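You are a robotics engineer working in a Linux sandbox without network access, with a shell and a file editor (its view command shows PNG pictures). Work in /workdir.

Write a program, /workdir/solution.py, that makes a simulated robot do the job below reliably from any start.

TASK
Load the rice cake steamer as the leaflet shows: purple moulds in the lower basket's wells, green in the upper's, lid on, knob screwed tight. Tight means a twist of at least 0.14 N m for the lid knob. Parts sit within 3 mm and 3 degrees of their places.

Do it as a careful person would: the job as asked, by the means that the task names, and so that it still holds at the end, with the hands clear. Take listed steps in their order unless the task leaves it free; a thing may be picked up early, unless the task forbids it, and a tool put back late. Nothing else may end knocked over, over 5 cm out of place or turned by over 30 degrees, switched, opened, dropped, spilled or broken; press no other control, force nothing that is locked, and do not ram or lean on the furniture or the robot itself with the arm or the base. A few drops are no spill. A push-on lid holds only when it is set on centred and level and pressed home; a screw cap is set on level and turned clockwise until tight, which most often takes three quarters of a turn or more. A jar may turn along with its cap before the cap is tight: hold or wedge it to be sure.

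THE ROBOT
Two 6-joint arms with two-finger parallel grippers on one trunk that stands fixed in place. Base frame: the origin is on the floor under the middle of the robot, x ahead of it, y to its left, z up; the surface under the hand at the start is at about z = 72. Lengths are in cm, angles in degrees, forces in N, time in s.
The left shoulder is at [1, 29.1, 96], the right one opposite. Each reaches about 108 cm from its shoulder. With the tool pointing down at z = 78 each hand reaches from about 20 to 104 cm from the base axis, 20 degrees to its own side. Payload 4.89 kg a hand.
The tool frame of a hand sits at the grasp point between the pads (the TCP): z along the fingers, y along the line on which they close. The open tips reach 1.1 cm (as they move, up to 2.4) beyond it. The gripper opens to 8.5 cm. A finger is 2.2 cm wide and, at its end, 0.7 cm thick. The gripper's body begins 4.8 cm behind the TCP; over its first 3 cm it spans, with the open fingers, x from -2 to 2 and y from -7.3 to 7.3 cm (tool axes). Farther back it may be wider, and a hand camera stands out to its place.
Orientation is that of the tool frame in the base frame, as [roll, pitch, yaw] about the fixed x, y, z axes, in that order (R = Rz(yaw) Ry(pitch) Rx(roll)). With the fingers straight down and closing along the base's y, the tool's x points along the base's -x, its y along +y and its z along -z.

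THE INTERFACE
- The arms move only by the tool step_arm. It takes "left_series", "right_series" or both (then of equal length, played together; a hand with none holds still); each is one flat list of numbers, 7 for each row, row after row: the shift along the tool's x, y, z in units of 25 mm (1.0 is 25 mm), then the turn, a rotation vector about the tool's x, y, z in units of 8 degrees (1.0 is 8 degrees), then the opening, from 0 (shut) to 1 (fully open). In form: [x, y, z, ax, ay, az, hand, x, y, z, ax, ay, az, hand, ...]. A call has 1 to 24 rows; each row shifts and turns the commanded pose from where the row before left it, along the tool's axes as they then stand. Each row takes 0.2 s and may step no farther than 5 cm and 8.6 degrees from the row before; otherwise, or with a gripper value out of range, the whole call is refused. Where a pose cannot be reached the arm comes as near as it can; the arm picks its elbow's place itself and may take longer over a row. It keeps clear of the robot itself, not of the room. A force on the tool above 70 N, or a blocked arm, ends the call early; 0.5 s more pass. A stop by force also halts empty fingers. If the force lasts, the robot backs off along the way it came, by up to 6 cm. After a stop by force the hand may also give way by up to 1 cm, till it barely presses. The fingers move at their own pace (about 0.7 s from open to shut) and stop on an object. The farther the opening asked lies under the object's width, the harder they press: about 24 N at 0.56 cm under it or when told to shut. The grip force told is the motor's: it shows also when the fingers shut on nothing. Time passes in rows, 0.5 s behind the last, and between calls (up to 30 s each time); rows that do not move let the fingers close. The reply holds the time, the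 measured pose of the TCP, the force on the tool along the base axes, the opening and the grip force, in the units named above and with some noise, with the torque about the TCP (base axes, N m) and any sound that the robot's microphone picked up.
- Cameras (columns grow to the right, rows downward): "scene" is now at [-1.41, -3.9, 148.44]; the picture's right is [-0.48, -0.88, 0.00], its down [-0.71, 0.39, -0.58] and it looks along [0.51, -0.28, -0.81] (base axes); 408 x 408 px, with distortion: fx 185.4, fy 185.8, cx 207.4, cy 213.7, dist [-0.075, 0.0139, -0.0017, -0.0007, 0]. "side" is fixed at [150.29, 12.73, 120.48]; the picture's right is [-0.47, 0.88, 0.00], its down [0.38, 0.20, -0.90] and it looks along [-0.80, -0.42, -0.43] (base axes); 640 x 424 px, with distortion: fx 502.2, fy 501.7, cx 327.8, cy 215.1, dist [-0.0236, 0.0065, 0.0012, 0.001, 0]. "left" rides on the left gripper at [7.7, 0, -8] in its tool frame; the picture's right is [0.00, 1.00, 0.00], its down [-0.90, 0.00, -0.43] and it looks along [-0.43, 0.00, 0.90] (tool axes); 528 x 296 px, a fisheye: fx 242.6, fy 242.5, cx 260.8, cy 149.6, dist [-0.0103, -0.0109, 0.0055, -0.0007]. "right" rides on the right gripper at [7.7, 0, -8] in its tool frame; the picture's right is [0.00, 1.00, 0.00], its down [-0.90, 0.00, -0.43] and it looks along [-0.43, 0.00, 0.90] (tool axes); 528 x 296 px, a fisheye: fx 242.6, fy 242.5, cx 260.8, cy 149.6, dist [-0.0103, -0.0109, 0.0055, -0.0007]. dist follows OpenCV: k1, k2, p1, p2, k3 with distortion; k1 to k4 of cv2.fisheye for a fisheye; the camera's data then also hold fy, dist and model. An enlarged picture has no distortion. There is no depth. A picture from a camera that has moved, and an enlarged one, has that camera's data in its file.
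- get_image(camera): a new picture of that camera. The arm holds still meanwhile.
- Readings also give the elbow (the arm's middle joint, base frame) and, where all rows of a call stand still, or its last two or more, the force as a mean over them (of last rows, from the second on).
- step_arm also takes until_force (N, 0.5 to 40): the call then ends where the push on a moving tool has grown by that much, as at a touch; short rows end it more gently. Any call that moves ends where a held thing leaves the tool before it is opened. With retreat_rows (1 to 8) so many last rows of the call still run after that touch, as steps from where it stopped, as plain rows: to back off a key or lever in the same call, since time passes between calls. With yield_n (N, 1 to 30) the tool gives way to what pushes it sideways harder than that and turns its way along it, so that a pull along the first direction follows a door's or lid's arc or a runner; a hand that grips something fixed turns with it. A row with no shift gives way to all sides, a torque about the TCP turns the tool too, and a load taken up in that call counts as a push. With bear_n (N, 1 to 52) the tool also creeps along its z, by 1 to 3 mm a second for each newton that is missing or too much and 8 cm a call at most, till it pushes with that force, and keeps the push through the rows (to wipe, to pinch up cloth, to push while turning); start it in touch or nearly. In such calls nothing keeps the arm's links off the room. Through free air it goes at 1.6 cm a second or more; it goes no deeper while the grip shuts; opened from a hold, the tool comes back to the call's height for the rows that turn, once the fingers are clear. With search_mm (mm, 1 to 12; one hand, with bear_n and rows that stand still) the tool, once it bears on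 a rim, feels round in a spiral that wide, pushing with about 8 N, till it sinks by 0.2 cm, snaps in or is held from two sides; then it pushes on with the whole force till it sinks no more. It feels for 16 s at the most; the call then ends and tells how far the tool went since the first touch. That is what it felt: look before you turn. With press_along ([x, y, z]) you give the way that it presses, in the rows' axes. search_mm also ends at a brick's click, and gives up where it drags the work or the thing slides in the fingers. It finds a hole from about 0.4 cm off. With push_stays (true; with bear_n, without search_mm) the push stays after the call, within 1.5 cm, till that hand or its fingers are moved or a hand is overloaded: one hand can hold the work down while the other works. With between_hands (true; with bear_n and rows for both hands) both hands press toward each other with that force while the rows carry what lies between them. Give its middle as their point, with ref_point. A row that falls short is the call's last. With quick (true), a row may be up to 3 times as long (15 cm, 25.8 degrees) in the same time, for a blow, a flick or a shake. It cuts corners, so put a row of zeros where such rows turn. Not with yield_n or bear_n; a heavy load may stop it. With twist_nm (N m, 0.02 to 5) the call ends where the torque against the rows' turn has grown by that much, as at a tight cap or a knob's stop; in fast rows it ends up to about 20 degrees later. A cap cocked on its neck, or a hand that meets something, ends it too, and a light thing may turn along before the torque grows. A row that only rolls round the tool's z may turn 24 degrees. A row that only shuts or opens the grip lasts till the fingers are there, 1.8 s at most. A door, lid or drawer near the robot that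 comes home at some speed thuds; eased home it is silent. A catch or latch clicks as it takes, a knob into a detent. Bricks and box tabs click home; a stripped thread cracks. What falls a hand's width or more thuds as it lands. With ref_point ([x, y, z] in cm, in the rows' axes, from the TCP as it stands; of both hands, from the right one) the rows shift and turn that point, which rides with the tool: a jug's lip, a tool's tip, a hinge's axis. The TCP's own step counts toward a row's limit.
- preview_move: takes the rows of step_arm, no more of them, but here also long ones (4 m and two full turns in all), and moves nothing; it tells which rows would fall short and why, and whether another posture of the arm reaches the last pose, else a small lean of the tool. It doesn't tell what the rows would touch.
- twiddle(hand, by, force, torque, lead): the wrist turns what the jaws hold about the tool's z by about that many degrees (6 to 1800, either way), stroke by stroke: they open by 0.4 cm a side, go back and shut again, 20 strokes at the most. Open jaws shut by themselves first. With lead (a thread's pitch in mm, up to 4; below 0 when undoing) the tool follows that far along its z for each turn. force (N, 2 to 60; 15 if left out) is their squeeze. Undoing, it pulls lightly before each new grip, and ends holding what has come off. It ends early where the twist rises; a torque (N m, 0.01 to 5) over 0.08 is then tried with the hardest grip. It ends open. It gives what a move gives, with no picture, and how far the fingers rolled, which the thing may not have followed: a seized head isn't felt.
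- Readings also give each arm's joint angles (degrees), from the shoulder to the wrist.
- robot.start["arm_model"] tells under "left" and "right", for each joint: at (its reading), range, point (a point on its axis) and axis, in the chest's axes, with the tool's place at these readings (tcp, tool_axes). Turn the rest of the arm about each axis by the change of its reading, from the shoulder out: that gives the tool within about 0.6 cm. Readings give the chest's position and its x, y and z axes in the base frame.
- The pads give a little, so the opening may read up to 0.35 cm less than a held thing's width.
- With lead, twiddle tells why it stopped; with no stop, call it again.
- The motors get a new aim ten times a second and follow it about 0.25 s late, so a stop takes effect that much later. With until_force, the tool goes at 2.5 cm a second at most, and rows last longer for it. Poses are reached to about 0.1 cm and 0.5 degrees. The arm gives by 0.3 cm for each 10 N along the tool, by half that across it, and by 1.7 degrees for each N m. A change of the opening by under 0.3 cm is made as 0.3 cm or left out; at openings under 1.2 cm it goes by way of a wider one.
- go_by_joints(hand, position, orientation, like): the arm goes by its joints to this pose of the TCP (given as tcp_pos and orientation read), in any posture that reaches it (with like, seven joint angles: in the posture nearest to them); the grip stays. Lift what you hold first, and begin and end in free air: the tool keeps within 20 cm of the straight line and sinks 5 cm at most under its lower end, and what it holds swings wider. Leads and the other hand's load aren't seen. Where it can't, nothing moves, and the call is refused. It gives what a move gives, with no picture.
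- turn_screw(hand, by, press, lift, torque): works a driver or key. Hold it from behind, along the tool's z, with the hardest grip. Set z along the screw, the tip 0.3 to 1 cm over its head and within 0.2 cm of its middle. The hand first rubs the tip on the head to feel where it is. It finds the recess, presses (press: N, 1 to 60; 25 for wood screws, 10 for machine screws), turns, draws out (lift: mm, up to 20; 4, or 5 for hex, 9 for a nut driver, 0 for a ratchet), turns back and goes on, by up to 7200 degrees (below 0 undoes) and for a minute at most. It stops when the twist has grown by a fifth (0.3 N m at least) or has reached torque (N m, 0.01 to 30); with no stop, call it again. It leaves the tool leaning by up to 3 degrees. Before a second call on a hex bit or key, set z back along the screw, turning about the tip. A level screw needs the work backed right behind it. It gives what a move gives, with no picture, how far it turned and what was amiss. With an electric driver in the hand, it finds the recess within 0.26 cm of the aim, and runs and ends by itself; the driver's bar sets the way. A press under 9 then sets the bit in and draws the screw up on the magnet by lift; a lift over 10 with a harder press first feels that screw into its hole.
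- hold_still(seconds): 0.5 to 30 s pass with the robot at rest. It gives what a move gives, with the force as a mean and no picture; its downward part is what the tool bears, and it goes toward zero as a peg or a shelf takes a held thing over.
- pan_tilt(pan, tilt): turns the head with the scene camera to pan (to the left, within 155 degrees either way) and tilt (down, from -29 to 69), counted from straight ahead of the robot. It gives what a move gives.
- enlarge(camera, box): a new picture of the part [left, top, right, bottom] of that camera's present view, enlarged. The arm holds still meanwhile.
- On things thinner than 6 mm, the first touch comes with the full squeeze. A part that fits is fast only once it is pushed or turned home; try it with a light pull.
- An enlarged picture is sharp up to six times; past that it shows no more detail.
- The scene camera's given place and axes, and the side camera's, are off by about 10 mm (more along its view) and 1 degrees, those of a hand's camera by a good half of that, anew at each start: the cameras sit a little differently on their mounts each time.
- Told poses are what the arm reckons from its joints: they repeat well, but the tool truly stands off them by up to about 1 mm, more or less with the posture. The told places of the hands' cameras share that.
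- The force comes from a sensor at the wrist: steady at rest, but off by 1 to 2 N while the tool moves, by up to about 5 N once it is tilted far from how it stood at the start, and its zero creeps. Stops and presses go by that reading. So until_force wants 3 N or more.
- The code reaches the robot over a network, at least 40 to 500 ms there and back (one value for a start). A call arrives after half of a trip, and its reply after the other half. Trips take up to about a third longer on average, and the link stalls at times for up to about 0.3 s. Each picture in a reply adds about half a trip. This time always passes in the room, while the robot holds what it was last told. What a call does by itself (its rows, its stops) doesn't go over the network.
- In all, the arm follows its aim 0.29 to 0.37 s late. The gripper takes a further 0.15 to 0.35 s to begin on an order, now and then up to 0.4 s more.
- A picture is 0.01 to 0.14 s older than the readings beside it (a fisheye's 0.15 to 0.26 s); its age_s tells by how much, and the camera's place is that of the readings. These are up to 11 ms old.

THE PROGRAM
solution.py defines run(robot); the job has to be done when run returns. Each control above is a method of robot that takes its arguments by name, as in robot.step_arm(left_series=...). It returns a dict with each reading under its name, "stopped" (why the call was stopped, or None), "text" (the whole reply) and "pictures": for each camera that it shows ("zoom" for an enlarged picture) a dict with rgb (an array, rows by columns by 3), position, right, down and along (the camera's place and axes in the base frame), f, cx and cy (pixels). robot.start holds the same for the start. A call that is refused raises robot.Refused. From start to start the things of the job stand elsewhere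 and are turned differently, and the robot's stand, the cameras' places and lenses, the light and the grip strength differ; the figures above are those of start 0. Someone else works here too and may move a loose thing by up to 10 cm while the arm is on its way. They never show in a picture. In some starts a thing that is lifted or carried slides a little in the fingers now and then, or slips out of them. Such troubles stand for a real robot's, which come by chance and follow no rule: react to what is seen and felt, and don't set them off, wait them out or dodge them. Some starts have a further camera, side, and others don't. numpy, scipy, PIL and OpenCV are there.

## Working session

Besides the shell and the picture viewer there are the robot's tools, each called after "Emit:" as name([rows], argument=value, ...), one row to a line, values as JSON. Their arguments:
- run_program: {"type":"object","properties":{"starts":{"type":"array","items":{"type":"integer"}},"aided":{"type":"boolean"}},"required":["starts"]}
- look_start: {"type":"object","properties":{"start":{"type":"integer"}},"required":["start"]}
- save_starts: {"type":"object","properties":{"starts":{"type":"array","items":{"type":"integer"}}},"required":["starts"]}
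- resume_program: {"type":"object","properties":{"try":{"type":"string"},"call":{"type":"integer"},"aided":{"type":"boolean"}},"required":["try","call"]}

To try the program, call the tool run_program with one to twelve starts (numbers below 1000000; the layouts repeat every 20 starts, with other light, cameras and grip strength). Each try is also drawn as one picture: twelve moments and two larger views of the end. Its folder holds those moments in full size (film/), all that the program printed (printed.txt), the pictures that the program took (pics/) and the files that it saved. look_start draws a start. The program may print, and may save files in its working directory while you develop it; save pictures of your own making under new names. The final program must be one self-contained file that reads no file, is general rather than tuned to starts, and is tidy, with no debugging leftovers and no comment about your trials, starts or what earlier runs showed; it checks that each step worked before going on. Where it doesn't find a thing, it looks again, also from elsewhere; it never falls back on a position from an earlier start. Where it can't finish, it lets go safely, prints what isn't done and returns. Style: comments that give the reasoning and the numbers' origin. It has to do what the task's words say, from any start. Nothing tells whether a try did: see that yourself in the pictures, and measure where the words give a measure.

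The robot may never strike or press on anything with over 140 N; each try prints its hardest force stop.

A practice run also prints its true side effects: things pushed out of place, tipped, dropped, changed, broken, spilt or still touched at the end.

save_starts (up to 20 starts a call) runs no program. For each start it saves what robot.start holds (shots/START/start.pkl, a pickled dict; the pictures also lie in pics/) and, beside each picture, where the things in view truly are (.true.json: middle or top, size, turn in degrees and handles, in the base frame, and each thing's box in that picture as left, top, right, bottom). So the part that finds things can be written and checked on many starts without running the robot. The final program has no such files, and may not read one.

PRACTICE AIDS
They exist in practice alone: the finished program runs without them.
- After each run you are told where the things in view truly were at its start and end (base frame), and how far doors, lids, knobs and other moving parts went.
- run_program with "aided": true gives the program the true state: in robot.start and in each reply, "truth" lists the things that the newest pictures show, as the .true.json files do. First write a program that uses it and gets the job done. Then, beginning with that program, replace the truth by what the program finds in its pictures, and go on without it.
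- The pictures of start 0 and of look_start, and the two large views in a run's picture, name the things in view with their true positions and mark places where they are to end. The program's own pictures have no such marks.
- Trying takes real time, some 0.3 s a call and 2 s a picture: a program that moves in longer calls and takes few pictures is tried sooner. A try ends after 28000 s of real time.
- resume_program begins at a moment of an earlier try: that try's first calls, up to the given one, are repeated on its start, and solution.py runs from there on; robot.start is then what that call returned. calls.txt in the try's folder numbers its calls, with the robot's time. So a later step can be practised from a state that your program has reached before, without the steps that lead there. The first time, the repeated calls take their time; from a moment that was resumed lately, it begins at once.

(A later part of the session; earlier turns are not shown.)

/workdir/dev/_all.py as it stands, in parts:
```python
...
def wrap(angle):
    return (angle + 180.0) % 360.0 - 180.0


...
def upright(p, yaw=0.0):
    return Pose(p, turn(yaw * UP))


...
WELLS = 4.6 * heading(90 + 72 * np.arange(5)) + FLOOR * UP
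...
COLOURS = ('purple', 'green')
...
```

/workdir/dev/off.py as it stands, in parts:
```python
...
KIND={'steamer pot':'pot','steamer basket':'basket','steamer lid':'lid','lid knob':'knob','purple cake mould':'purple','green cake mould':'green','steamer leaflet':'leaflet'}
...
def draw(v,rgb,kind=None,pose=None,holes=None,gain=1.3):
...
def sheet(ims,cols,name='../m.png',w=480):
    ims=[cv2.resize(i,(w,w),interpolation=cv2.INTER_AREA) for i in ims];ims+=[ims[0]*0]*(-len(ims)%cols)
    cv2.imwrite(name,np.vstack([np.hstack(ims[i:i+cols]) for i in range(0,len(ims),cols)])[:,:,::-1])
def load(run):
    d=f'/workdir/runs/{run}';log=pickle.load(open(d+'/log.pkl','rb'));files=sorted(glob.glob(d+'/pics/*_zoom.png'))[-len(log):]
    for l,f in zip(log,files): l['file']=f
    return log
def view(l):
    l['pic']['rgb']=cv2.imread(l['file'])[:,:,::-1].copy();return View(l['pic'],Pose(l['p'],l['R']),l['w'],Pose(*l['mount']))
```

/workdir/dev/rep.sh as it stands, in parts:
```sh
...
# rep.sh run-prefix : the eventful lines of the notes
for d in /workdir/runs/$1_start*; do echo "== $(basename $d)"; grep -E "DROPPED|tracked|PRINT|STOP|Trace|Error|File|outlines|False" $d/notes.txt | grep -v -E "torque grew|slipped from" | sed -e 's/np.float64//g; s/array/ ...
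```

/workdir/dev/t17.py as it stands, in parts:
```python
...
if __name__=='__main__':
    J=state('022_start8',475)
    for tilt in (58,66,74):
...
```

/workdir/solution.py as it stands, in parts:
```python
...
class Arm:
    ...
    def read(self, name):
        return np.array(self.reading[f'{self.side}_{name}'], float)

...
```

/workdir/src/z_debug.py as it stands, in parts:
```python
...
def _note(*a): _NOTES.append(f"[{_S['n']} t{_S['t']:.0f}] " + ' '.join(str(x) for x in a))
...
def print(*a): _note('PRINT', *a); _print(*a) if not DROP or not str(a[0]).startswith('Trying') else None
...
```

```bash
cd /workdir && grep -l -E "slipped|shifted" runs/*/printed.txt runs/*/notes.txt 2>/dev/null | while read f; do if ! grep -q DROPPED $(dirname $f)/notes.txt 2>/dev/null; then echo "$f: $(grep -E 'slipped|shifted' $f | cut -c1-110 | head -3 | tr '\n' '|')"; fi; done | grep printed; ls runs | wc -l; sed -i 's/^DROP = .*#DROP/DROP = {}   #DROP/' src/z_debug.py; cat > dev/build.sh <<'EOF'
#!/bin/bash
# build.sh [final]
cd /workdir/src
if [ "$1" = final ]; then cat [a-y]_*.py | grep -v '^ *_note(' > ../solution.py; else cat [a-z]_*.py > ../solution.py; fi
python3 -c "import ast;ast.parse(open('/workdir/solution.py').read())" && wc -l ../solution.py
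EOF
dev/build.sh
```

```text
runs/019_start3/printed.txt: Trying again: the knob slipped from the fingers|
runs/020_start2/printed.txt: Trying again: the lid slipped from the fingers.|
runs/020_start3/printed.txt: Trying again: the knob slipped from the fingers.|
runs/021_start12/printed.txt: Trying again: the knob slipped from the fingers.|
runs/021_start3/printed.txt: Trying again: the basket slipped from the fingers.|
52
1882 ../solution.py
```

Emit:
run_program(starts=[100,101,102,103,104,105,106,107,108,109,110,111], aided=true)

```text
start 100: the program ran to its end; ended at 567 s after 295 calls; force stops 0; side effects: none; picture: runs/023_start100/film.png
truly, at the start (base frame, cm): steamer pot middle [72.0, -32.7, 74.7], turned -180.0 degrees; steamer basket middle [96.0, -35.2, 74.4], turned 146.0 degrees; purple cake mould middle [84.6, -13.7, 73.4], turned 46.0 degrees; purple cake mould middle [92.3, -18.3, 73.4], turned 155.0 degrees; purple cake mould middle [61.3, -17.7, 73.4], turned -158.0 degrees; purple cake mould middle [70.8, -12.0, 73.4], turned -73.0 degrees; purple cake mould middle [54.3, -18.4, 73.4], turned -86.0 degrees; steamer basket middle [47.6, -35.7, 74.4], turned -145.0 degrees; green cake mould middle [53.9, -12.3, 73.4], turned -174.0 degrees; green cake mould middle [74.6, -20.5, 73.4], turned 90.0 degrees; green cake mould middle [29.7, -17.2, 73.4], turned 1.0 degrees; green cake mould middle [35.8, -14.7, 73.4], turned 57.0 degrees; green cake mould middle [45.4, -12.4, 73.4], turned -64.0 degrees; steamer lid middle [107.1, -18.5, 73.9], turned 176.0 degrees; lid knob middle [43.6, -53.0, 73.4], turned 131.0 degrees; steamer leaflet middle [73.2, -54.2, 85.3], turned 180.0 degrees
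truly, at the end (base frame, cm): steamer pot middle [72.0, -32.7, 74.7], turned 180.0 degrees; steamer basket middle [72.1, -32.6, 79.1], turned -180.0 degrees; purple cake mould middle [76.6, -34.0, 78.5], turned 117.0 degrees; purple cake mould middle [72.2, -37.3, 78.5], turned 134.0 degrees; purple cake mould middle [69.3, -28.9, 78.5], turned 103.0 degrees; purple cake mould middle [74.9, -28.8, 78.5], turned -13.0 degrees; purple cake mould middle [67.7, -34.0, 78.5], turned -26.0 degrees; steamer basket middle [72.0, -32.6, 83.2], turned -180.0 degrees; green cake mould middle [76.5, -34.1, 82.6], turned -75.0 degrees; green cake mould middle [72.0, -37.3, 82.6], turned 89.0 degrees; green cake mould middle [67.7, -34.0, 82.6], turned 61.0 degrees; green cake mould middle [69.4, -28.9, 82.6], turned -43.0 degrees; green cake mould middle [74.8, -28.8, 82.6], turned -4.0 degrees; steamer lid middle [71.9, -32.7, 86.8], turned -178.0 degrees; lid knob middle [71.9, -32.7, 89.1], turned 22.0 degrees; steamer leaflet middle [73.2, -54.2, 85.3], turned 180.0 degrees
The knob is tight at 0.25 N m.
The steamer is loaded and closed.

start 101: the program ran to its end; ended at 686 s after 332 calls; force stops 0; side effects: none; picture: runs/023_start101/film.png
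truly, at the start (base frame, cm): steamer pot middle [72.0, -32.7, 74.7], turned -180.0 degrees; steamer basket middle [95.5, -35.7, 74.4], turned 140.0 degrees; purple cake mould middle [62.0, -12.8, 73.4], turned 79.0 degrees; purple cake mould middle [78.5, -13.0, 73.4], turned -64.0 degrees; purple cake mould middle [94.4, -12.8, 73.4], turned -48.0 degrees; purple cake mould middle [68.3, -18.7, 73.4], turned -180.0 degrees; purple cake mould middle [55.5, -13.1, 73.4], turned -83.0 degrees; steamer basket middle [48.4, -32.8, 74.4], turned -149.0 degrees; green cake mould middle [29.9, -16.9, 73.4], turned 10.0 degrees; green cake mould middle [78.0, -19.3, 73.4], turned 97.0 degrees; green cake mould middle [30.3, -38.1, 73.4], turned -104.0 degrees; green cake mould middle [46.3, -11.9, 73.4], turned -9.0 degrees; green cake mould middle [30.1, -31.0, 73.4], turned -36.0 degrees; steamer lid middle [109.2, -20.0, 73.9], turned -179.0 degrees; lid knob middle [37.3, -15.2, 73.4], turned -79.0 degrees; steamer leaflet middle [72.0, -53.8, 85.3], turned -180.0 degrees
truly, at the end (base frame, cm): steamer pot middle [72.0, -32.7, 74.7], turned 180.0 degrees; steamer basket middle [72.1, -32.6, 79.1], turned 180.0 degrees; purple cake mould middle [69.5, -28.9, 78.5], turned 169.0 degrees; purple cake mould middle [76.6, -34.1, 78.5], turned 6.0 degrees; purple cake mould middle [72.1, -37.3, 78.5], turned -92.0 degrees; purple cake mould middle [74.8, -29.0, 78.5], turned 110.0 degrees; purple cake mould middle [67.7, -34.0, 78.5], turned -23.0 degrees; steamer basket middle [72.1, -32.5, 83.2], turned 180.0 degrees; green cake mould middle [74.8, -28.6, 82.6], turned 70.0 degrees; green cake mould middle [72.0, -37.1, 82.6], turned 77.0 degrees; green cake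 mould middle [67.6, -33.9, 82.6], turned -74.0 degrees; green cake mould middle [76.5, -34.0, 82.6], turned 61.0 degrees; green cake mould middle [69.4, -28.7, 82.6], turned -127.0 degrees; steamer lid middle [72.2, -32.5, 86.8], turned -173.0 degrees; lid knob middle [72.2, -32.5, 89.1], turned -174.0 degrees; steamer leaflet middle [72.0, -53.8, 85.3], turned -180.0 degrees
Trying again: the fingers missed the purple mould.
The knob is tight at 0.23 N m.
The steamer is loaded and closed.

start 102: the program ran to its end; ended at 715 s after 319 calls; force stops 0; side effects: none; picture: runs/023_start102/film.png
truly, at the start (base frame, cm): steamer pot middle [72.0, -32.7, 74.7], turned -180.0 degrees; steamer basket middle [96.6, -34.9, 74.4], turned 146.0 degrees; purple cake mould middle [78.3, -17.5, 73.4], turned 80.0 degrees; purple cake mould middle [84.6, -17.4, 73.4], turned 78.0 degrees; purple cake mould middle [96.2, -11.1, 73.4], turned -146.0 degrees; purple cake mould middle [70.5, -18.5, 73.4], turned -167.0 degrees; purple cake mould middle [86.1, -10.3, 73.4], turned -97.0 degrees; steamer basket middle [48.5, -35.9, 74.4], turned -142.0 degrees; green cake mould middle [53.5, -15.7, 73.4], turned 17.0 degrees; green cake mould middle [63.1, -11.9, 73.4], turned -48.0 degrees; green cake mould middle [34.1, -18.0, 73.4], turned -13.0 degrees; green cake mould middle [33.1, -54.5, 73.4], turned -32.0 degrees; green cake mould middle [70.4, -11.6, 73.4], turned -17.0 degrees; steamer lid middle [109.2, -17.6, 73.9], turned 178.0 degrees; lid knob middle [30.9, -25.0, 73.4], turned 139.0 degrees; steamer leaflet middle [72.0, -53.8, 85.3], turned -180.0 degrees
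truly, at the end (base frame, cm): steamer pot middle [72.0, -32.7, 74.7], turned 180.0 degrees; steamer basket middle [72.1, -32.6, 79.1], turned 180.0 degrees; purple cake mould middle [69.3, -28.9, 78.5], turned 20.0 degrees; purple cake mould middle [74.9, -28.9, 78.5], turned 138.0 degrees; purple cake mould middle [72.1, -37.3, 78.5], turned 154.0 degrees; purple cake mould middle [67.6, -34.1, 78.5], turned 93.0 degrees; purple cake mould middle [76.5, -34.1, 78.5], turned 153.0 degrees; steamer basket middle [72.1, -32.7, 83.2], turned -180.0 degrees; green cake mould middle [74.9, -29.0, 82.6], turned 77.0 degrees; green cake mould middle [76.6, -34.2, 82.6], turned -128.0 degrees; green cake mould middle [69.4, -28.9, 82.6], turned 67.0 degrees; green cake mould middle [67.7, -34.2, 82.6], turned 18.0 degrees; green cake mould middle [72.2, -37.4, 82.6], turned 33.0 degrees; steamer lid middle [72.1, -32.8, 86.8], turned -169.0 degrees; lid knob middle [72.1, -32.8, 89.1], turned 44.0 degrees; steamer leaflet middle [72.0, -53.8, 85.3], turned -180.0 degrees
The knob is tight at 0.25 N m.
The steamer is loaded and closed.

start 103: the program ran to its end; ended at 675 s after 316 calls; force stops 0; side effects: none; picture: runs/023_start103/film.png
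truly, at the start (base frame, cm): steamer pot middle [72.0, -32.7, 74.7], turned -180.0 degrees; steamer basket middle [95.2, -35.9, 74.4], turned 142.0 degrees; purple cake mould middle [87.8, -12.6, 73.4], turned -118.0 degrees; purple cake mould middle [90.0, -18.9, 73.4], turned 180.0 degrees; purple cake mould middle [59.0, -11.8, 73.4], turned -173.0 degrees; purple cake mould middle [67.1, -11.7, 73.4], turned 172.0 degrees; purple cake mould middle [72.7, -19.3, 73.4], turned 172.0 degrees; steamer basket middle [47.7, -35.5, 74.4], turned -147.0 degrees; green cake mould middle [39.3, -13.9, 73.4], turned 130.0 degrees; green cake mould middle [55.1, -18.2, 73.4], turned -47.0 degrees; green cake mould middle [30.0, -22.8, 73.4], turned -15.0 degrees; green cake mould middle [30.7, -33.1, 73.4], turned 175.0 degrees; green cake mould middle [74.7, -11.4, 73.4], turned 165.0 degrees; steamer lid middle [108.7, -17.7, 73.9], turned 178.0 degrees; lid knob middle [45.8, -14.9, 73.4], turned -131.0 degrees
truly, at the end (base frame, cm): steamer pot middle [72.0, -32.7, 74.7], turned 180.0 degrees; steamer basket middle [72.0, -32.7, 79.1], turned 180.0 degrees; purple cake mould middle [76.6, -34.1, 78.5], turned 163.0 degrees; purple cake mould middle [72.1, -37.2, 78.5], turned -160.0 degrees; purple cake mould middle [67.8, -34.1, 78.5], turned -113.0 degrees; purple cake mould middle [69.4, -29.0, 78.5], turned -108.0 degrees; purple cake mould middle [74.8, -29.1, 78.5], turned 132.0 degrees; steamer basket middle [72.1, -32.6, 83.2], turned 180.0 degrees; green cake mould middle [74.9, -28.8, 82.6], turned -160.0 degrees; green cake mould middle [76.6, -34.1, 82.6], turned -128.0 degrees; green cake mould middle [69.4, -28.7, 82.6], turned 45.0 degrees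; green cake mould middle [67.6, -34.1, 82.6], turned -135.0 degrees; green cake mould middle [72.2, -37.1, 82.6], turned -145.0 degrees; steamer lid middle [72.2, -32.6, 86.8], turned -178.0 degrees; lid knob middle [72.2, -32.6, 89.1], turned 150.0 degrees; steamer leaflet middle [77.7, -54.7, 85.3], turned -180.0 degrees
The knob is tight at 0.25 N m.
The steamer is loaded and closed.

start 104: the program ran to its end; ended at 566 s after 295 calls; force stops 0; side effects: none; picture: runs/023_start104/film.png
truly, at the start (base frame, cm): steamer pot middle [72.0, -32.7, 74.7], turned -180.0 degrees; steamer basket middle [96.5, -35.2, 74.4], turned 140.0 degrees; purple cake mould middle [72.6, -12.1, 73.4], turned -112.0 degrees; purple cake mould middle [93.3, -16.4, 73.4], turned 138.0 degrees; purple cake mould middle [75.7, -19.2, 73.4], turned -58.0 degrees; purple cake mould middle [84.5, -12.8, 73.4], turned -98.0 degrees; purple cake mould middle [55.5, -15.8, 73.4], turned -162.0 degrees; steamer basket middle [48.5, -35.9, 74.4], turned -142.0 degrees; green cake mould middle [30.9, -14.0, 73.4], turned 138.0 degrees; green cake mould middle [62.2, -12.6, 73.4], turned 119.0 degrees; green cake mould middle [43.5, -18.0, 73.4], turned 152.0 degrees; green cake mould middle [30.7, -32.2, 73.4], turned -80.0 degrees; green cake mould middle [39.2, -10.8, 73.4], turned 150.0 degrees; steamer lid middle [107.2, -19.7, 73.9], turned -180.0 degrees; lid knob middle [28.9, -23.8, 73.4], turned -107.0 degrees; steamer leaflet middle [72.0, -53.8, 85.3], turned -180.0 degrees
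truly, at the end (base frame, cm): steamer pot middle [72.0, -32.7, 74.7], turned 180.0 degrees; steamer basket middle [72.1, -32.6, 79.1], turned 180.0 degrees; purple cake mould middle [69.4, -28.9, 78.5], turned -31.0 degrees; purple cake mould middle [72.1, -37.3, 78.5], turned 158.0 degrees; purple cake mould middle [74.9, -28.9, 78.5], turned -99.0 degrees; purple cake mould middle [76.5, -34.1, 78.5], turned -177.0 degrees; purple cake mould middle [67.8, -34.0, 78.5], turned -103.0 degrees; steamer basket middle [72.0, -32.7, 83.2], turned 180.0 degrees; green cake mould middle [69.3, -29.0, 82.6], turned -142.0 degrees; green cake mould middle [72.0, -37.3, 82.6], turned 93.0 degrees; green cake mould middle [74.9, -28.9, 82.6], turned -148.0 degrees; green cake mould middle [67.6, -34.1, 82.6], turned -30.0 degrees; green cake mould middle [76.5, -34.2, 82.6], turned 40.0 degrees; steamer lid middle [72.0, -32.7, 86.8], turned -174.0 degrees; lid knob middle [72.0, -32.7, 89.1], turned -169.0 degrees; steamer leaflet middle [72.0, -53.8, 85.3], turned -180.0 degrees
The knob is tight at 0.25 N m.
The steamer is loaded and closed.

start 105: the program ran to its end; ended at 688 s after 318 calls; force stops 0; side effects: none; picture: runs/023_start105/film.png
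truly, at the start (base frame, cm): steamer pot middle [72.0, -32.7, 74.7], turned -180.0 degrees; steamer basket middle [96.8, -35.6, 74.4], turned 142.0 degrees; purple cake mould middle [78.9, -18.2, 73.4], turned -84.0 degrees; purple cake mould middle [89.4, -13.5, 73.4], turned -162.0 degrees; purple cake mould middle [56.5, -12.5, 73.4], turned 155.0 degrees; purple cake mould middle [64.3, -17.7, 73.4], turned -121.0 degrees; purple cake mould middle [71.7, -12.0, 73.4], turned -63.0 degrees; steamer basket middle [48.5, -35.9, 74.4], turned -142.0 degrees; green cake mould middle [40.2, -17.2, 73.4], turned 98.0 degrees; green cake mould middle [40.1, -8.2, 73.4], turned -75.0 degrees; green cake mould middle [49.6, -11.3, 73.4], turned 1.0 degrees; green cake mould middle [31.2, -18.4, 73.4], turned -69.0 degrees; green cake mould middle [47.9, -17.3, 73.4], turned -160.0 degrees; steamer lid middle [107.3, -18.1, 73.9], turned 176.0 degrees; lid knob middle [31.3, -39.3, 73.4], turned -170.0 degrees; steamer leaflet middle [72.5, -54.4, 85.3], turned -180.0 degrees
truly, at the end (base frame, cm): steamer pot middle [72.0, -32.7, 74.7], turned 180.0 degrees; steamer basket middle [72.2, -32.7, 79.1], turned 180.0 degrees; purple cake mould middle [76.7, -34.1, 78.5], turned 146.0 degrees; purple cake mould middle [72.2, -37.2, 78.5], turned 178.0 degrees; purple cake mould middle [67.8, -34.1, 78.5], turned -145.0 degrees; purple cake mould middle [69.6, -29.0, 78.5], turned 139.0 degrees; purple cake mould middle [74.9, -28.9, 78.5], turned 16.0 degrees; steamer basket middle [72.1, -32.8, 83.2], turned 180.0 degrees; green cake mould middle [69.4, -29.0, 82.6], turned -3.0 degrees; green cake mould middle [74.8, -29.2, 82.6], turned -20.0 degrees; green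 cake mould middle [72.1, -37.5, 82.6], turned 50.0 degrees; green cake mould middle [67.6, -34.2, 82.6], turned -9.0 degrees; green cake mould middle [76.6, -34.2, 82.6], turned -60.0 degrees; steamer lid middle [72.1, -32.8, 86.8], turned 172.0 degrees; lid knob middle [72.1, -32.8, 89.1], turned 110.0 degrees; steamer leaflet middle [72.5, -54.4, 85.3], turned -180.0 degrees
Trying again: the fingers missed the green mould.
The knob is tight at 0.22 N m.
The steamer is loaded and closed.

start 106: the program ran to its end; ended at 655 s after 316 calls; force stops 0; side effects: none; picture: runs/023_start106/film.png
truly, at the start (base frame, cm): steamer pot middle [72.0, -32.7, 74.7], turned -180.0 degrees; steamer basket middle [95.2, -35.9, 74.4], turned 142.0 degrees; purple cake mould middle [74.0, -11.0, 73.4], turned -30.0 degrees; purple cake mould middle [88.6, -19.0, 73.4], turned -10.0 degrees; purple cake mould middle [80.7, -14.4, 73.4], turned 167.0 degrees; purple cake mould middle [95.2, -15.7, 73.4], turned -27.0 degrees; purple cake mould middle [64.7, -17.2, 73.4], turned -166.0 degrees; steamer basket middle [48.5, -35.9, 74.4], turned -142.0 degrees; green cake mould middle [37.0, -12.9, 73.4], turned 130.0 degrees; green cake mould middle [67.2, -9.9, 73.4], turned 55.0 degrees; green cake mould middle [28.7, -12.9, 73.4], turned -55.0 degrees; green cake mould middle [56.5, -18.0, 73.4], turned 146.0 degrees; green cake mould middle [71.2, -19.3, 73.4], turned 11.0 degrees; steamer lid middle [108.9, -18.6, 73.9], turned -176.0 degrees; lid knob middle [29.8, -27.6, 73.4], turned 126.0 degrees; steamer leaflet middle [72.5, -54.2, 85.3], turned 179.0 degrees
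truly, at the end (base frame, cm): steamer pot middle [72.0, -32.7, 74.7], turned 180.0 degrees; steamer basket middle [72.1, -32.6, 79.1], turned 180.0 degrees; purple cake mould middle [69.3, -28.7, 78.5], turned 60.0 degrees; purple cake mould middle [76.6, -34.0, 78.5], turned 60.0 degrees; purple cake mould middle [74.9, -28.8, 78.5], turned -133.0 degrees; purple cake mould middle [72.1, -37.2, 78.5], turned -77.0 degrees; purple cake mould middle [67.6, -34.0, 78.5], turned -136.0 degrees; steamer basket middle [72.1, -32.6, 83.2], turned 180.0 degrees; green cake mould middle [69.5, -28.8, 82.6], turned 30.0 degrees; green cake mould middle [72.2, -37.1, 82.6], turned 105.0 degrees; green cake mould middle [67.9, -34.0, 82.6], turned 4.0 degrees; green cake mould middle [74.9, -28.7, 82.6], turned -134.0 degrees; green cake mould middle [76.6, -34.0, 82.6], turned 91.0 degrees; steamer lid middle [72.2, -32.6, 86.8], turned 170.0 degrees; lid knob middle [72.2, -32.6, 89.1], turned 85.0 degrees; steamer leaflet middle [72.5, -54.2, 85.3], turned 179.0 degrees
The knob is tight at 0.23 N m.
The steamer is loaded and closed.

start 107: the program ran to its end; ended at 689 s after 315 calls; force stops 0; side effects: none; picture: runs/023_start107/film.png
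truly, at the start (base frame, cm): steamer pot middle [72.0, -32.7, 74.7], turned -180.0 degrees; steamer basket middle [96.6, -35.6, 74.4], turned 148.0 degrees; purple cake mould middle [86.2, -18.1, 73.4], turned 166.0 degrees; purple cake mould middle [76.0, -11.1, 73.4], turned -61.0 degrees; purple cake mould middle [67.5, -13.6, 73.4], turned -123.0 degrees; purple cake mould middle [76.4, -19.9, 73.4], turned -121.0 degrees; purple cake mould middle [57.6, -15.9, 73.4], turned -132.0 degrees; steamer basket middle [48.5, -35.9, 74.4], turned -142.0 degrees; green cake mould middle [36.6, -10.4, 73.4], turned -49.0 degrees; green cake mould middle [30.5, -42.1, 73.4], turned -156.0 degrees; green cake mould middle [43.7, -14.2, 73.4], turned -117.0 degrees; green cake mould middle [29.1, -10.6, 73.4], turned -126.0 degrees; green cake mould middle [49.9, -13.0, 73.4], turned 177.0 degrees; steamer lid middle [105.6, -18.5, 73.9], turned -180.0 degrees; lid knob middle [29.9, -34.4, 73.4], turned 0.0 degrees; steamer leaflet middle [72.0, -53.8, 85.3], turned -180.0 degrees
truly, at the end (base frame, cm): steamer pot middle [72.0, -32.7, 74.7], turned 180.0 degrees; steamer basket middle [72.0, -32.6, 79.1], turned -180.0 degrees; purple cake mould middle [72.1, -37.2, 78.5], turned -175.0 degrees; purple cake mould middle [76.5, -34.1, 78.5], turned -141.0 degrees; purple cake mould middle [69.4, -28.9, 78.5], turned -63.0 degrees; purple cake mould middle [74.8, -28.9, 78.5], turned -141.0 degrees; purple cake mould middle [67.7, -34.1, 78.5], turned -72.0 degrees; steamer basket middle [72.0, -32.7, 83.2], turned -180.0 degrees; green cake mould middle [74.8, -28.9, 82.6], turned 10.0 degrees; green cake mould middle [67.6, -34.2, 82.6], turned -126.0 degrees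; green cake mould middle [76.5, -34.1, 82.6], turned -17.0 degrees; green cake mould middle [69.3, -28.9, 82.6], turned -106.0 degrees; green cake mould middle [72.1, -37.4, 82.6], turned -133.0 degrees; steamer lid middle [72.1, -32.7, 86.8], turned -177.0 degrees; lid knob middle [72.1, -32.7, 89.1], turned -98.0 degrees; steamer leaflet middle [72.0, -53.8, 85.3], turned -180.0 degrees
Trying again: the fingers missed the green mould.
The knob is tight at 0.24 N m.
The steamer is loaded and closed.

start 108: the program ran to its end; ended at 653 s after 298 calls; force stops 0; side effects: none; picture: runs/023_start108/film.png
truly, at the start (base frame, cm): steamer pot middle [72.0, -32.7, 74.7], turned -180.0 degrees; steamer basket middle [98.7, -34.3, 74.4], turned 135.0 degrees; purple cake mould middle [81.8, -14.7, 73.4], turned 81.0 degrees; purple cake mould middle [75.3, -11.1, 73.4], turned -10.0 degrees; purple cake mould middle [93.7, -14.9, 73.4], turned -21.0 degrees; purple cake mould middle [74.8, -18.5, 73.4], turned 72.0 degrees; purple cake mould middle [39.3, -10.5, 73.4], turned 12.0 degrees; steamer basket middle [46.3, -32.7, 74.4], turned -153.0 degrees; green cake mould middle [26.5, -17.9, 73.4], turned 111.0 degrees; green cake mould middle [67.7, -18.4, 73.4], turned 85.0 degrees; green cake mould middle [49.4, -12.5, 73.4], turned 111.0 degrees; green cake mould middle [26.5, -32.4, 73.4], turned -149.0 degrees; green cake mould middle [27.5, -10.4, 73.4], turned 156.0 degrees; steamer lid middle [107.2, -19.6, 73.9], turned -180.0 degrees; lid knob middle [29.2, -25.1, 73.4], turned 125.0 degrees; steamer leaflet middle [72.0, -53.8, 85.3], turned -180.0 degrees
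truly, at the end (base frame, cm): steamer pot middle [72.1, -32.7, 74.7], turned 180.0 degrees; steamer basket middle [72.2, -32.8, 79.1], turned 179.0 degrees; purple cake mould middle [76.7, -34.3, 78.5], turned 150.0 degrees; purple cake mould middle [75.0, -29.0, 78.5], turned 49.0 degrees; purple cake mould middle [72.2, -37.5, 78.5], turned -72.0 degrees; purple cake mould middle [69.5, -29.1, 78.5], turned 102.0 degrees; purple cake mould middle [67.9, -34.2, 78.5], turned 71.0 degrees; steamer basket middle [72.2, -32.9, 83.2], turned 179.0 degrees; green cake mould middle [69.4, -29.1, 82.6], turned 170.0 degrees; green cake mould middle [72.1, -37.5, 82.6], turned 24.0 degrees; green cake mould middle [76.6, -34.5, 82.6], turned 0.0 degrees; green cake mould middle [67.6, -34.3, 82.6], turned -150.0 degrees; green cake mould middle [75.0, -29.2, 82.6], turned -136.0 degrees; steamer lid middle [72.1, -33.0, 86.8], turned -177.0 degrees; lid knob middle [72.1, -33.0, 89.1], turned 61.0 degrees; steamer leaflet middle [72.0, -53.8, 85.3], turned -180.0 degrees
The knob is tight at 0.22 N m.
The steamer is loaded and closed.

start 109: the program ran to its end; ended at 644 s after 333 calls; force stops 0; side effects: none; picture: runs/023_start109/film.png
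truly, at the start (base frame, cm): steamer pot middle [72.0, -27.7, 74.7], turned -180.0 degrees; steamer basket middle [98.1, -30.5, 74.4], turned 140.0 degrees; purple cake mould middle [88.7, -12.9, 73.4], turned 74.0 degrees; purple cake mould middle [72.5, -11.2, 73.4], turned 82.0 degrees; purple cake mould middle [55.0, -12.9, 73.4], turned 16.0 degrees; purple cake mould middle [78.8, -10.0, 73.4], turned 94.0 degrees; purple cake mould middle [62.3, -14.2, 73.4], turned 174.0 degrees; steamer basket middle [48.5, -30.9, 74.4], turned -142.0 degrees; green cake mould middle [35.0, -9.9, 73.4], turned -18.0 degrees; green cake mould middle [42.2, -12.9, 73.4], turned 45.0 degrees; green cake mould middle [65.6, -7.3, 73.4], turned 29.0 degrees; green cake mould middle [28.3, -8.3, 73.4], turned -25.0 degrees; green cake mould middle [57.2, -6.3, 73.4], turned 168.0 degrees; steamer lid middle [107.6, -13.3, 73.9], turned -176.0 degrees; lid knob middle [31.0, -34.0, 73.4], turned -133.0 degrees; steamer leaflet middle [72.0, -48.8, 85.3], turned -180.0 degrees
truly, at the end (base frame, cm): steamer pot middle [72.0, -27.7, 74.7], turned 180.0 degrees; steamer basket middle [72.0, -27.6, 79.1], turned 180.0 degrees; purple cake mould middle [72.1, -32.1, 78.5], turned 54.0 degrees; purple cake mould middle [74.9, -23.8, 78.5], turned 163.0 degrees; purple cake mould middle [67.8, -29.0, 78.5], turned 75.0 degrees; purple cake mould middle [76.5, -29.1, 78.5], turned 113.0 degrees; purple cake mould middle [69.4, -23.9, 78.5], turned 74.0 degrees; steamer basket middle [72.1, -27.6, 83.2], turned 179.0 degrees; green cake mould middle [69.5, -23.7, 82.6], turned 75.0 degrees; green cake mould middle [75.0, -23.8, 82.6], turned 105.0 degrees; green cake mould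 middle [72.1, -32.1, 82.6], turned 78.0 degrees; green cake mould middle [67.7, -28.9, 82.6], turned 34.0 degrees; green cake mould middle [76.6, -29.1, 82.6], turned 88.0 degrees; steamer lid middle [72.1, -27.7, 86.8], turned -176.0 degrees; lid knob middle [72.1, -27.7, 89.1], turned 162.0 degrees; steamer leaflet middle [72.0, -48.8, 85.3], turned -180.0 degrees
Trying again: the fingers missed the purple mould.
The knob is tight at 0.28 N m.
The steamer is loaded and closed.

start 110: the program ran to its end; ended at 558 s after 296 calls; force stops 0; side effects: none; picture: runs/023_start110/film.png
truly, at the start (base frame, cm): steamer pot middle [72.0, -32.7, 74.7], turned -180.0 degrees; steamer basket middle [99.5, -35.1, 74.4], turned 154.0 degrees; purple cake mould middle [86.6, -19.2, 73.4], turned 89.0 degrees; purple cake mould middle [93.1, -12.6, 73.4], turned 155.0 degrees; purple cake mould middle [80.9, -13.0, 73.4], turned 165.0 degrees; purple cake mould middle [50.5, -15.4, 73.4], turned 40.0 degrees; purple cake mould middle [67.7, -17.4, 73.4], turned 165.0 degrees; steamer basket middle [48.3, -33.4, 74.4], turned -147.0 degrees; green cake mould middle [29.5, -24.9, 73.4], turned 88.0 degrees; green cake mould middle [42.0, -13.0, 73.4], turned 107.0 degrees; green cake mould middle [61.2, -15.6, 73.4], turned -155.0 degrees; green cake mould middle [32.4, -13.1, 73.4], turned 147.0 degrees; green cake mould middle [63.8, -9.4, 73.4], turned -3.0 degrees; steamer lid middle [107.2, -19.7, 73.9], turned -180.0 degrees; lid knob middle [30.8, -45.2, 73.4], turned -169.0 degrees; steamer leaflet middle [72.0, -53.8, 85.3], turned -180.0 degrees
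truly, at the end (base frame, cm): steamer pot middle [72.0, -32.7, 74.7], turned 180.0 degrees; steamer basket middle [72.0, -32.8, 79.1], turned 180.0 degrees; purple cake mould middle [76.5, -34.2, 78.5], turned 8.0 degrees; purple cake mould middle [72.1, -37.3, 78.5], turned 175.0 degrees; purple cake mould middle [74.7, -29.0, 78.5], turned -125.0 degrees; purple cake mould middle [67.7, -34.2, 78.5], turned 99.0 degrees; purple cake mould middle [69.4, -29.1, 78.5], turned 75.0 degrees; steamer basket middle [72.0, -32.9, 83.2], turned 179.0 degrees; green cake mould middle [67.5, -34.4, 82.6], turned 138.0 degrees; green cake mould middle [74.8, -29.2, 82.6], turned 163.0 degrees; green cake mould middle [76.5, -34.4, 82.6], turned -61.0 degrees; green cake mould middle [69.2, -29.1, 82.6], turned -134.0 degrees; green cake mould middle [71.9, -37.5, 82.6], turned 46.0 degrees; steamer lid middle [72.0, -32.8, 86.8], turned -178.0 degrees; lid knob middle [72.0, -32.8, 89.1], turned 113.0 degrees; steamer leaflet middle [72.0, -53.8, 85.3], turned -180.0 degrees
The knob is tight at 0.23 N m.
The steamer is loaded and closed.

start 111: the program ran to its end; ended at 648 s after 343 calls; force stops 0; side effects: none; picture: runs/023_start111/film.png
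truly, at the start (base frame, cm): steamer pot middle [72.0, -32.7, 74.7], turned -180.0 degrees; steamer basket middle [95.9, -35.7, 74.4], turned 140.0 degrees; purple cake mould middle [66.2, -16.4, 73.4], turned 175.0 degrees; purple cake mould middle [72.2, -19.4, 73.4], turned -166.0 degrees; purple cake mould middle [72.1, -13.4, 73.4], turned 180.0 degrees; purple cake mould middle [79.0, -11.0, 73.4], turned 7.0 degrees; purple cake mould middle [85.5, -16.9, 73.4], turned -163.0 degrees; steamer basket middle [46.7, -35.4, 74.4], turned -151.0 degrees; green cake mould middle [56.5, -8.7, 73.4], turned 129.0 degrees; green cake mould middle [50.4, -18.7, 73.4], turned -94.0 degrees; green cake mould middle [28.8, -26.6, 73.4], turned -82.0 degrees; green cake mould middle [30.0, -15.3, 73.4], turned 127.0 degrees; green cake mould middle [43.9, -15.9, 73.4], turned -180.0 degrees; steamer lid middle [105.7, -19.2, 73.9], turned 170.0 degrees; lid knob middle [36.9, -12.4, 73.4], turned -153.0 degrees; steamer leaflet middle [72.0, -53.8, 85.3], turned -180.0 degrees
truly, at the end (base frame, cm): steamer pot middle [72.1, -32.7, 74.7], turned 180.0 degrees; steamer basket middle [72.2, -32.6, 79.1], turned 180.0 degrees; purple cake mould middle [67.7, -34.1, 78.5], turned -135.0 degrees; purple cake mould middle [69.4, -28.9, 78.5], turned -116.0 degrees; purple cake mould middle [74.9, -28.8, 78.5], turned 180.0 degrees; purple cake mould middle [76.7, -34.0, 78.5], turned -105.0 degrees; purple cake mould middle [72.2, -37.2, 78.5], turned 179.0 degrees; steamer basket middle [72.3, -32.6, 83.2], turned 180.0 degrees; green cake mould middle [72.4, -37.2, 82.6], turned 79.0 degrees; green cake mould middle [76.8, -34.0, 82.6], turned -23.0 degrees; green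 cake mould middle [68.0, -33.9, 82.6], turned -61.0 degrees; green cake mould middle [69.7, -28.8, 82.6], turned 27.0 degrees; green cake mould middle [75.1, -28.7, 82.6], turned -120.0 degrees; steamer lid middle [72.3, -32.7, 86.8], turned 176.0 degrees; lid knob middle [72.3, -32.7, 89.1], turned 2.0 degrees; steamer leaflet middle [72.0, -53.8, 85.3], turned -180.0 degrees
Trying again: the knob slipped from the fingers.
The knob is tight at 0.26 N m.
The steamer is loaded and closed.
```

```bash
cd /workdir/dev && cat > fin.py <<'EOF'
# final errors from the last truth seen in each run's log
from off import *
for d in sorted(glob.glob(f'/workdir/runs/{sys.argv[1]}_start*')):
    L=pickle.load(open(d+'/log.pkl','rb'));T={}
    S=[l for l in L if l['truth']]
    if not S: continue
    def last(kind,z):
        for l in S[::-1]:
            c=[t for t in l['truth'] if KIND.get(t['name'])==kind and abs(t['centre'][2]-z)<.35]
            if len(c)>=(5 if kind in COLOURS else 1): return c
    pot=last('pot',74.7)[0];b1=last('basket',79.1)[0];b2=last('basket',83.2)[0];lid=last('lid',86.8)[0]
    c=lambda t:np.array(t['centre'][:2])
    def wells(b,ms,ref=None):
        W=upright(np.r_[c(b),0],b['yaw'])(WELLS)[:,:2];return np.array([np.linalg.norm(W-c(m),axis=1).min() for m in ms])
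    P,G=last('purple',78.5),last('green',82.6)
    print(d[-8:],'b1',c(b1)-c(pot),round(wrap(b1['yaw']-pot['yaw']),1),'b2',c(b2)-c(b1),round(wrap(b2['yaw']-b1['yaw']),1),'lid',c(lid)-c(b2),'P',wells(b1,P).max().round(2),'G',wells(b2,G).max().round(2),'| pot: b2',np.linalg.norm(c(b2)-c(pot)).round(2),'lid',np.linalg.norm(c(lid)-c(pot)).round(2),wells(pot,P).max().round(2),wells(pot,G).max().round(2))
print(pot)
EOF
python3 fin.py 023; grep -h lowered ../runs/023*/notes.txt | awk '{print $4}' | sort -n | uniq -c | tr '\n' ' '
```

```text
start100 b1 [0.1 0.1] 0.0 b2 [-0.1  0. ] 0.0 lid [-0.1 -0.1] P 0.14 G 0.15 | pot: b2 0.1 lid 0.1 0.27 0.2
start101 b1 [0.1 0.1] 0.0 b2 [0.  0.1] 0.0 lid [0.1 0. ] P 0.15 G 0.18 | pot: b2 0.22 lid 0.28 0.23 0.39
start102 b1 [0.1 0.1] 0.0 b2 [ 0.  -0.1] 0.0 lid [ 0.  -0.1] P 0.15 G 0.15 | pot: b2 0.1 lid 0.14 0.21 0.24
start103 b1 [0. 0.] 0.0 b2 [0.1 0.1] 0.0 lid [0.1 0. ] P 0.23 G 0.18 | pot: b2 0.14 lid 0.22 0.23 0.3
start104 b1 [0.1 0.1] 0.0 b2 [-0.1 -0.1] 0.0 lid [0. 0.] P 0.1 G 0.21 | pot: b2 0.0 lid 0.0 0.21 0.21
start105 b1 [0.2 0. ] 0.0 b2 [-0.1 -0.1] 0.0 lid [0. 0.] P 0.13 G 0.13 | pot: b2 0.14 lid 0.14 0.33 0.24
start106 b1 [0.1 0.1] 0.0 b2 [0. 0.] 0.0 lid [0.1 0. ] P 0.2 G 0.2 | pot: b2 0.14 lid 0.22 0.28 0.34
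start107 b1 [0.  0.1] 0.0 b2 [ 0.  -0.1] 0.0 lid [0.1 0. ] P 0.15 G 0.14 | pot: b2 0.0 lid 0.1 0.14 0.14
start108 b1 [ 0.1 -0.1] -1.0 b2 [ 0.  -0.1] 0.0 lid [-0.1 -0.1] P 0.15 G 0.21 | pot: b2 0.22 lid 0.3 0.29 0.4
start109 b1 [0.  0.1] 0.0 b2 [0.1 0. ] -1.0 lid [ 0.  -0.1] P 0.21 G 0.18 | pot: b2 0.14 lid 0.1 0.27 0.35
start110 b1 [ 0.  -0.1] 0.0 b2 [ 0.  -0.1] -1.0 lid [0.  0.1] P 0.14 G 0.19 | pot: b2 0.2 lid 0.1 0.16 0.31
start111 b1 [0.1 0.1] 0.0 b2 [0.1 0. ] 0.0 lid [ 0.  -0.1] P 0.15 G 0.2 | pot: b2 0.22 lid 0.2 0.26 0.41
{'name': 'steamer pot', 'centre': [72.1, -32.7, 74.7], 'size': [20.6, 17.0, 5.4], 'yaw': 180.0, 'tilt': 0, 'foot_top_z': [72.0, 77.4]}
      1 -0.73       1 -0.67       2 -0.65       1 -0.62       1 -0.59       1 -0.16       1 -0.14       1 -0.13       1 -0.12       2 -0.11       4 -0.1       4 -0.09      13 -0.08      11 -0.07      15 -0.06      17 -0.05      15 -0.04      19 -0.03      14 -0.02      12 -0.01       6 -0.0       4 0.0       6 0.01       6 0.02       5 0.03       3 0.04       1 0.06       3 0.08       1 0.1       1 0.19       1 0.31       1 0.37       1 0.52 
```

View /workdir/runs/023_start111/film.png

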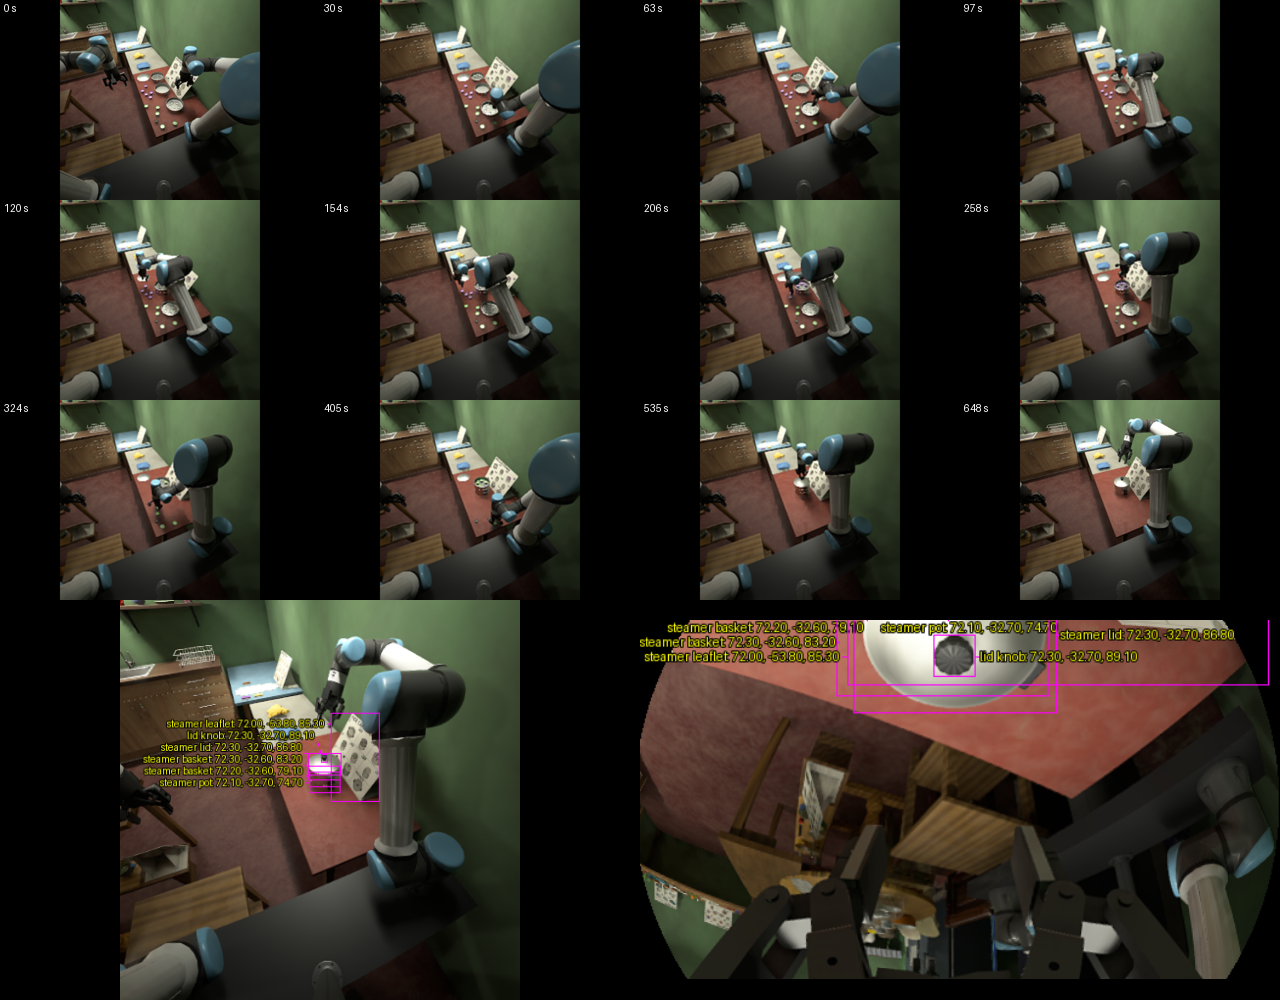

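```bash
cd /workdir && ls start0/pics runs/023_start111 runs/023_start111/film; cat runs/023_start111/notes.txt | sed -e 's/np.float64//g; s/array//g; s/  */ /g' | cut -c1-150 | tail -32
```

```text
runs/023_start111:
calls.txt
film
film.png
log.pkl
notes.txt
pics
printed.txt
solution.py

runs/023_start111/film:
00_0s.png
01_30s.png
02_63s.png
03_97s.png
04_120s.png
05_154s.png
06_206s.png
07_258s.png
08_324s.png
09_405s.png
10_535s.png
11_648s.png

start0/pics:
000_left.json
000_left.png
000_right.json
000_right.png
000_scene.json
000_scene.png
000_side.json
000_side.png
[240 t424] refit basket err [0.1 0. 0.06] tilt 0.0/0 yaw -0.3
[242 t429] refit basket err [ 0.11 -0.04 0.06] tilt 0.0/0 yaw -0.2
[242 t429] well [ 0.05 -0.05 -0.12] 1.0 0.93
[242 t429] well [ 0.15 0. -0.11] 1.4 0.95
[242 t429] well [ 0.12 0.12 -0.09] 1.7 0.95
[242 t429] well [ 0.02 0.01 -0.12] 0.8 0.96
[242 t429] well [ 0.02 0.03 -0.14] 0.7 0.89
[244 t430] refit basket err [ 0.11 -0.07 0.06] tilt 0.0/0 yaw -0.3
[246 t434] refit lid err [0.11 0.05 0.11] tilt 0.0/0
[248 t436] refit lid err [0.09 0.04 0.11] tilt 0.0/0
[253 t444] picked lid [105.79 -19.16 72.06] err [0.09 0.04 0.11] tilt 0.0/0 [-2.5 0. 5.06] 27.7 0.55
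[255 t448] held lid True [-2.46 -0.05 5.03] 27.3 err [0.02 0.05 0.09] tilt 0.5/0
[258 t453] lowered 0.31 [0. 0.01 0.31] [1.1 0.8 0.7]
[260 t455] held lid True [-2.55 0.05 5.01] 28.6 err [ 0.09 -0.05 0.06] tilt 1.2/2
[263 t461] lowered 0.01 [-0.01 0.03 0.01] [0.3 0.6 0.9]
[267 t465] refit lid err [-0.05 -0.07 0.11] tilt 0.0/0
[269 t466] refit lid err [-0.01 -0.04 0.11] tilt 0.0/0
[277 t486] picked knob [ 36.91 -12.34 72.06] err [0.01 0.06 0.01] tilt 0.0/0 [-0.01 0. 3.69] 0.2 3.2
[278 t489] STOP stopped in row 9 (right hand): the held thing left the tool; the commanded pose [] [57.58, -24.22, 86.52] 0.0
[278 t489] PRINT Trying again: the knob slipped from the fingers.
[289 t509] refine knob [ 52.28 -20.96 72.06] 0 -> [ 52.37 -21.04 72.03] 1.3 0.9
[289 t509] tracked knob [ 57.56 -24.21 84.18] -> [(([ 52.37, -21.07, 73.41]), 'err [0.07 0.03 0.01] tilt 0.0/0')] 1
[291 t512] refit lid err [ 0.1 -0.03 0.11] tilt 0.0/0
[298 t523] picked knob [ 52.35 -21.06 72.06] err [0.05 0.04 0.01] tilt 0.0/0 [-0.04 0. 3.64] 0.4 3.28
[300 t529] held knob True [ 0.05 -0.05 3.65] 0.4 err [ 0.14 -0.02 0.04] tilt 0.2/0
[303 t534] lowered -0.67 [ 0.01 -0.02 -0.67] [-0.8 0.9 1.1]
[333 t635] STOP stopped in row 4 (right hand): the torque grew by the amount asked; the commande [] [72.32, -32.64, 90.84] 3.16
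[334 t636] screwed 0.26 [ 0.05 -0.11 1.97] [-0.02 -0.01 0.24]
[338 t641] refit lid err [0.08 0.04 0.11] tilt 0.0/0
[340 t643] knobfit [ 0.04 -0.16 0.14] 1.0
[340 t643] PRINT The knob is tight at 0.26 N m.
[340 t643] PRINT The steamer is loaded and closed.
```

```bash
cd /workdir/dev && cat > t15.py <<'EOF'
from off import *
ims=[]
for run,ns in (('022_start5',(594,596,598,602)),('022_start8',(464,466,470,475))):
  a=[];b_=[]
  for l in load(run):
    if l['n'] in ns:
        v=view(l);r,g,b=cv2.split(cv2.GaussianBlur(l['pic']['rgb'].astype(np.float32),(0,0),0.7)+6);red=np.log(2*r/(g+b))
        im=cv2.applyColorMap(np.uint8(np.clip(red/0.7,0,1)*255),cv2.COLORMAP_TURBO)[:,:,::-1].copy();cv2.putText(im,str(l['n']),(5,30),0,1,(255,255,255),2);b_+=[im];a+=[draw(v,l['pic']['rgb'])]
        print(run,l['n'],l['tag'],v.camera.p,[(t['centre'],t['tilt']) for t in l['truth'] if t['name']=='steamer lid'])
  ims+=a+b_
print(len(ims));sheet(ims,4,w=340)
EOF
python3 t15.py
```

```text
022_start5 594 find/track_down [ 89.55 -24.26 109.28] [([83.9, -28.1, 80.5], 70)]
022_start5 596 find/track_down [ 90.16 -13.81 106.54] [([83.9, -28.1, 80.5], 70)]
022_start5 598 find/track_down [ 64.76 -21.   106.59] [([83.9, -28.1, 80.5], 70)]
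022_start5 602 find/track_down [ 90.53 -46.13 106.61] [([83.9, -28.1, 80.5], 70)]
022_start8 464 find/track_down [ 81.94 -27.93 108.44] [([84.8, -30.1, 80.5], 73)]
022_start8 466 find/track_down [ 84.26 -13.37 105.77] [([84.8, -30.1, 80.5], 73)]
022_start8 470 find/track_down [ 92.77 -47.62 105.71] [([84.8, -30.1, 80.5], 73)]
022_start8 475 find/track_down [ 92.28 -27.2  109.35] [([84.8, -30.1, 80.5], 73)]
16
```

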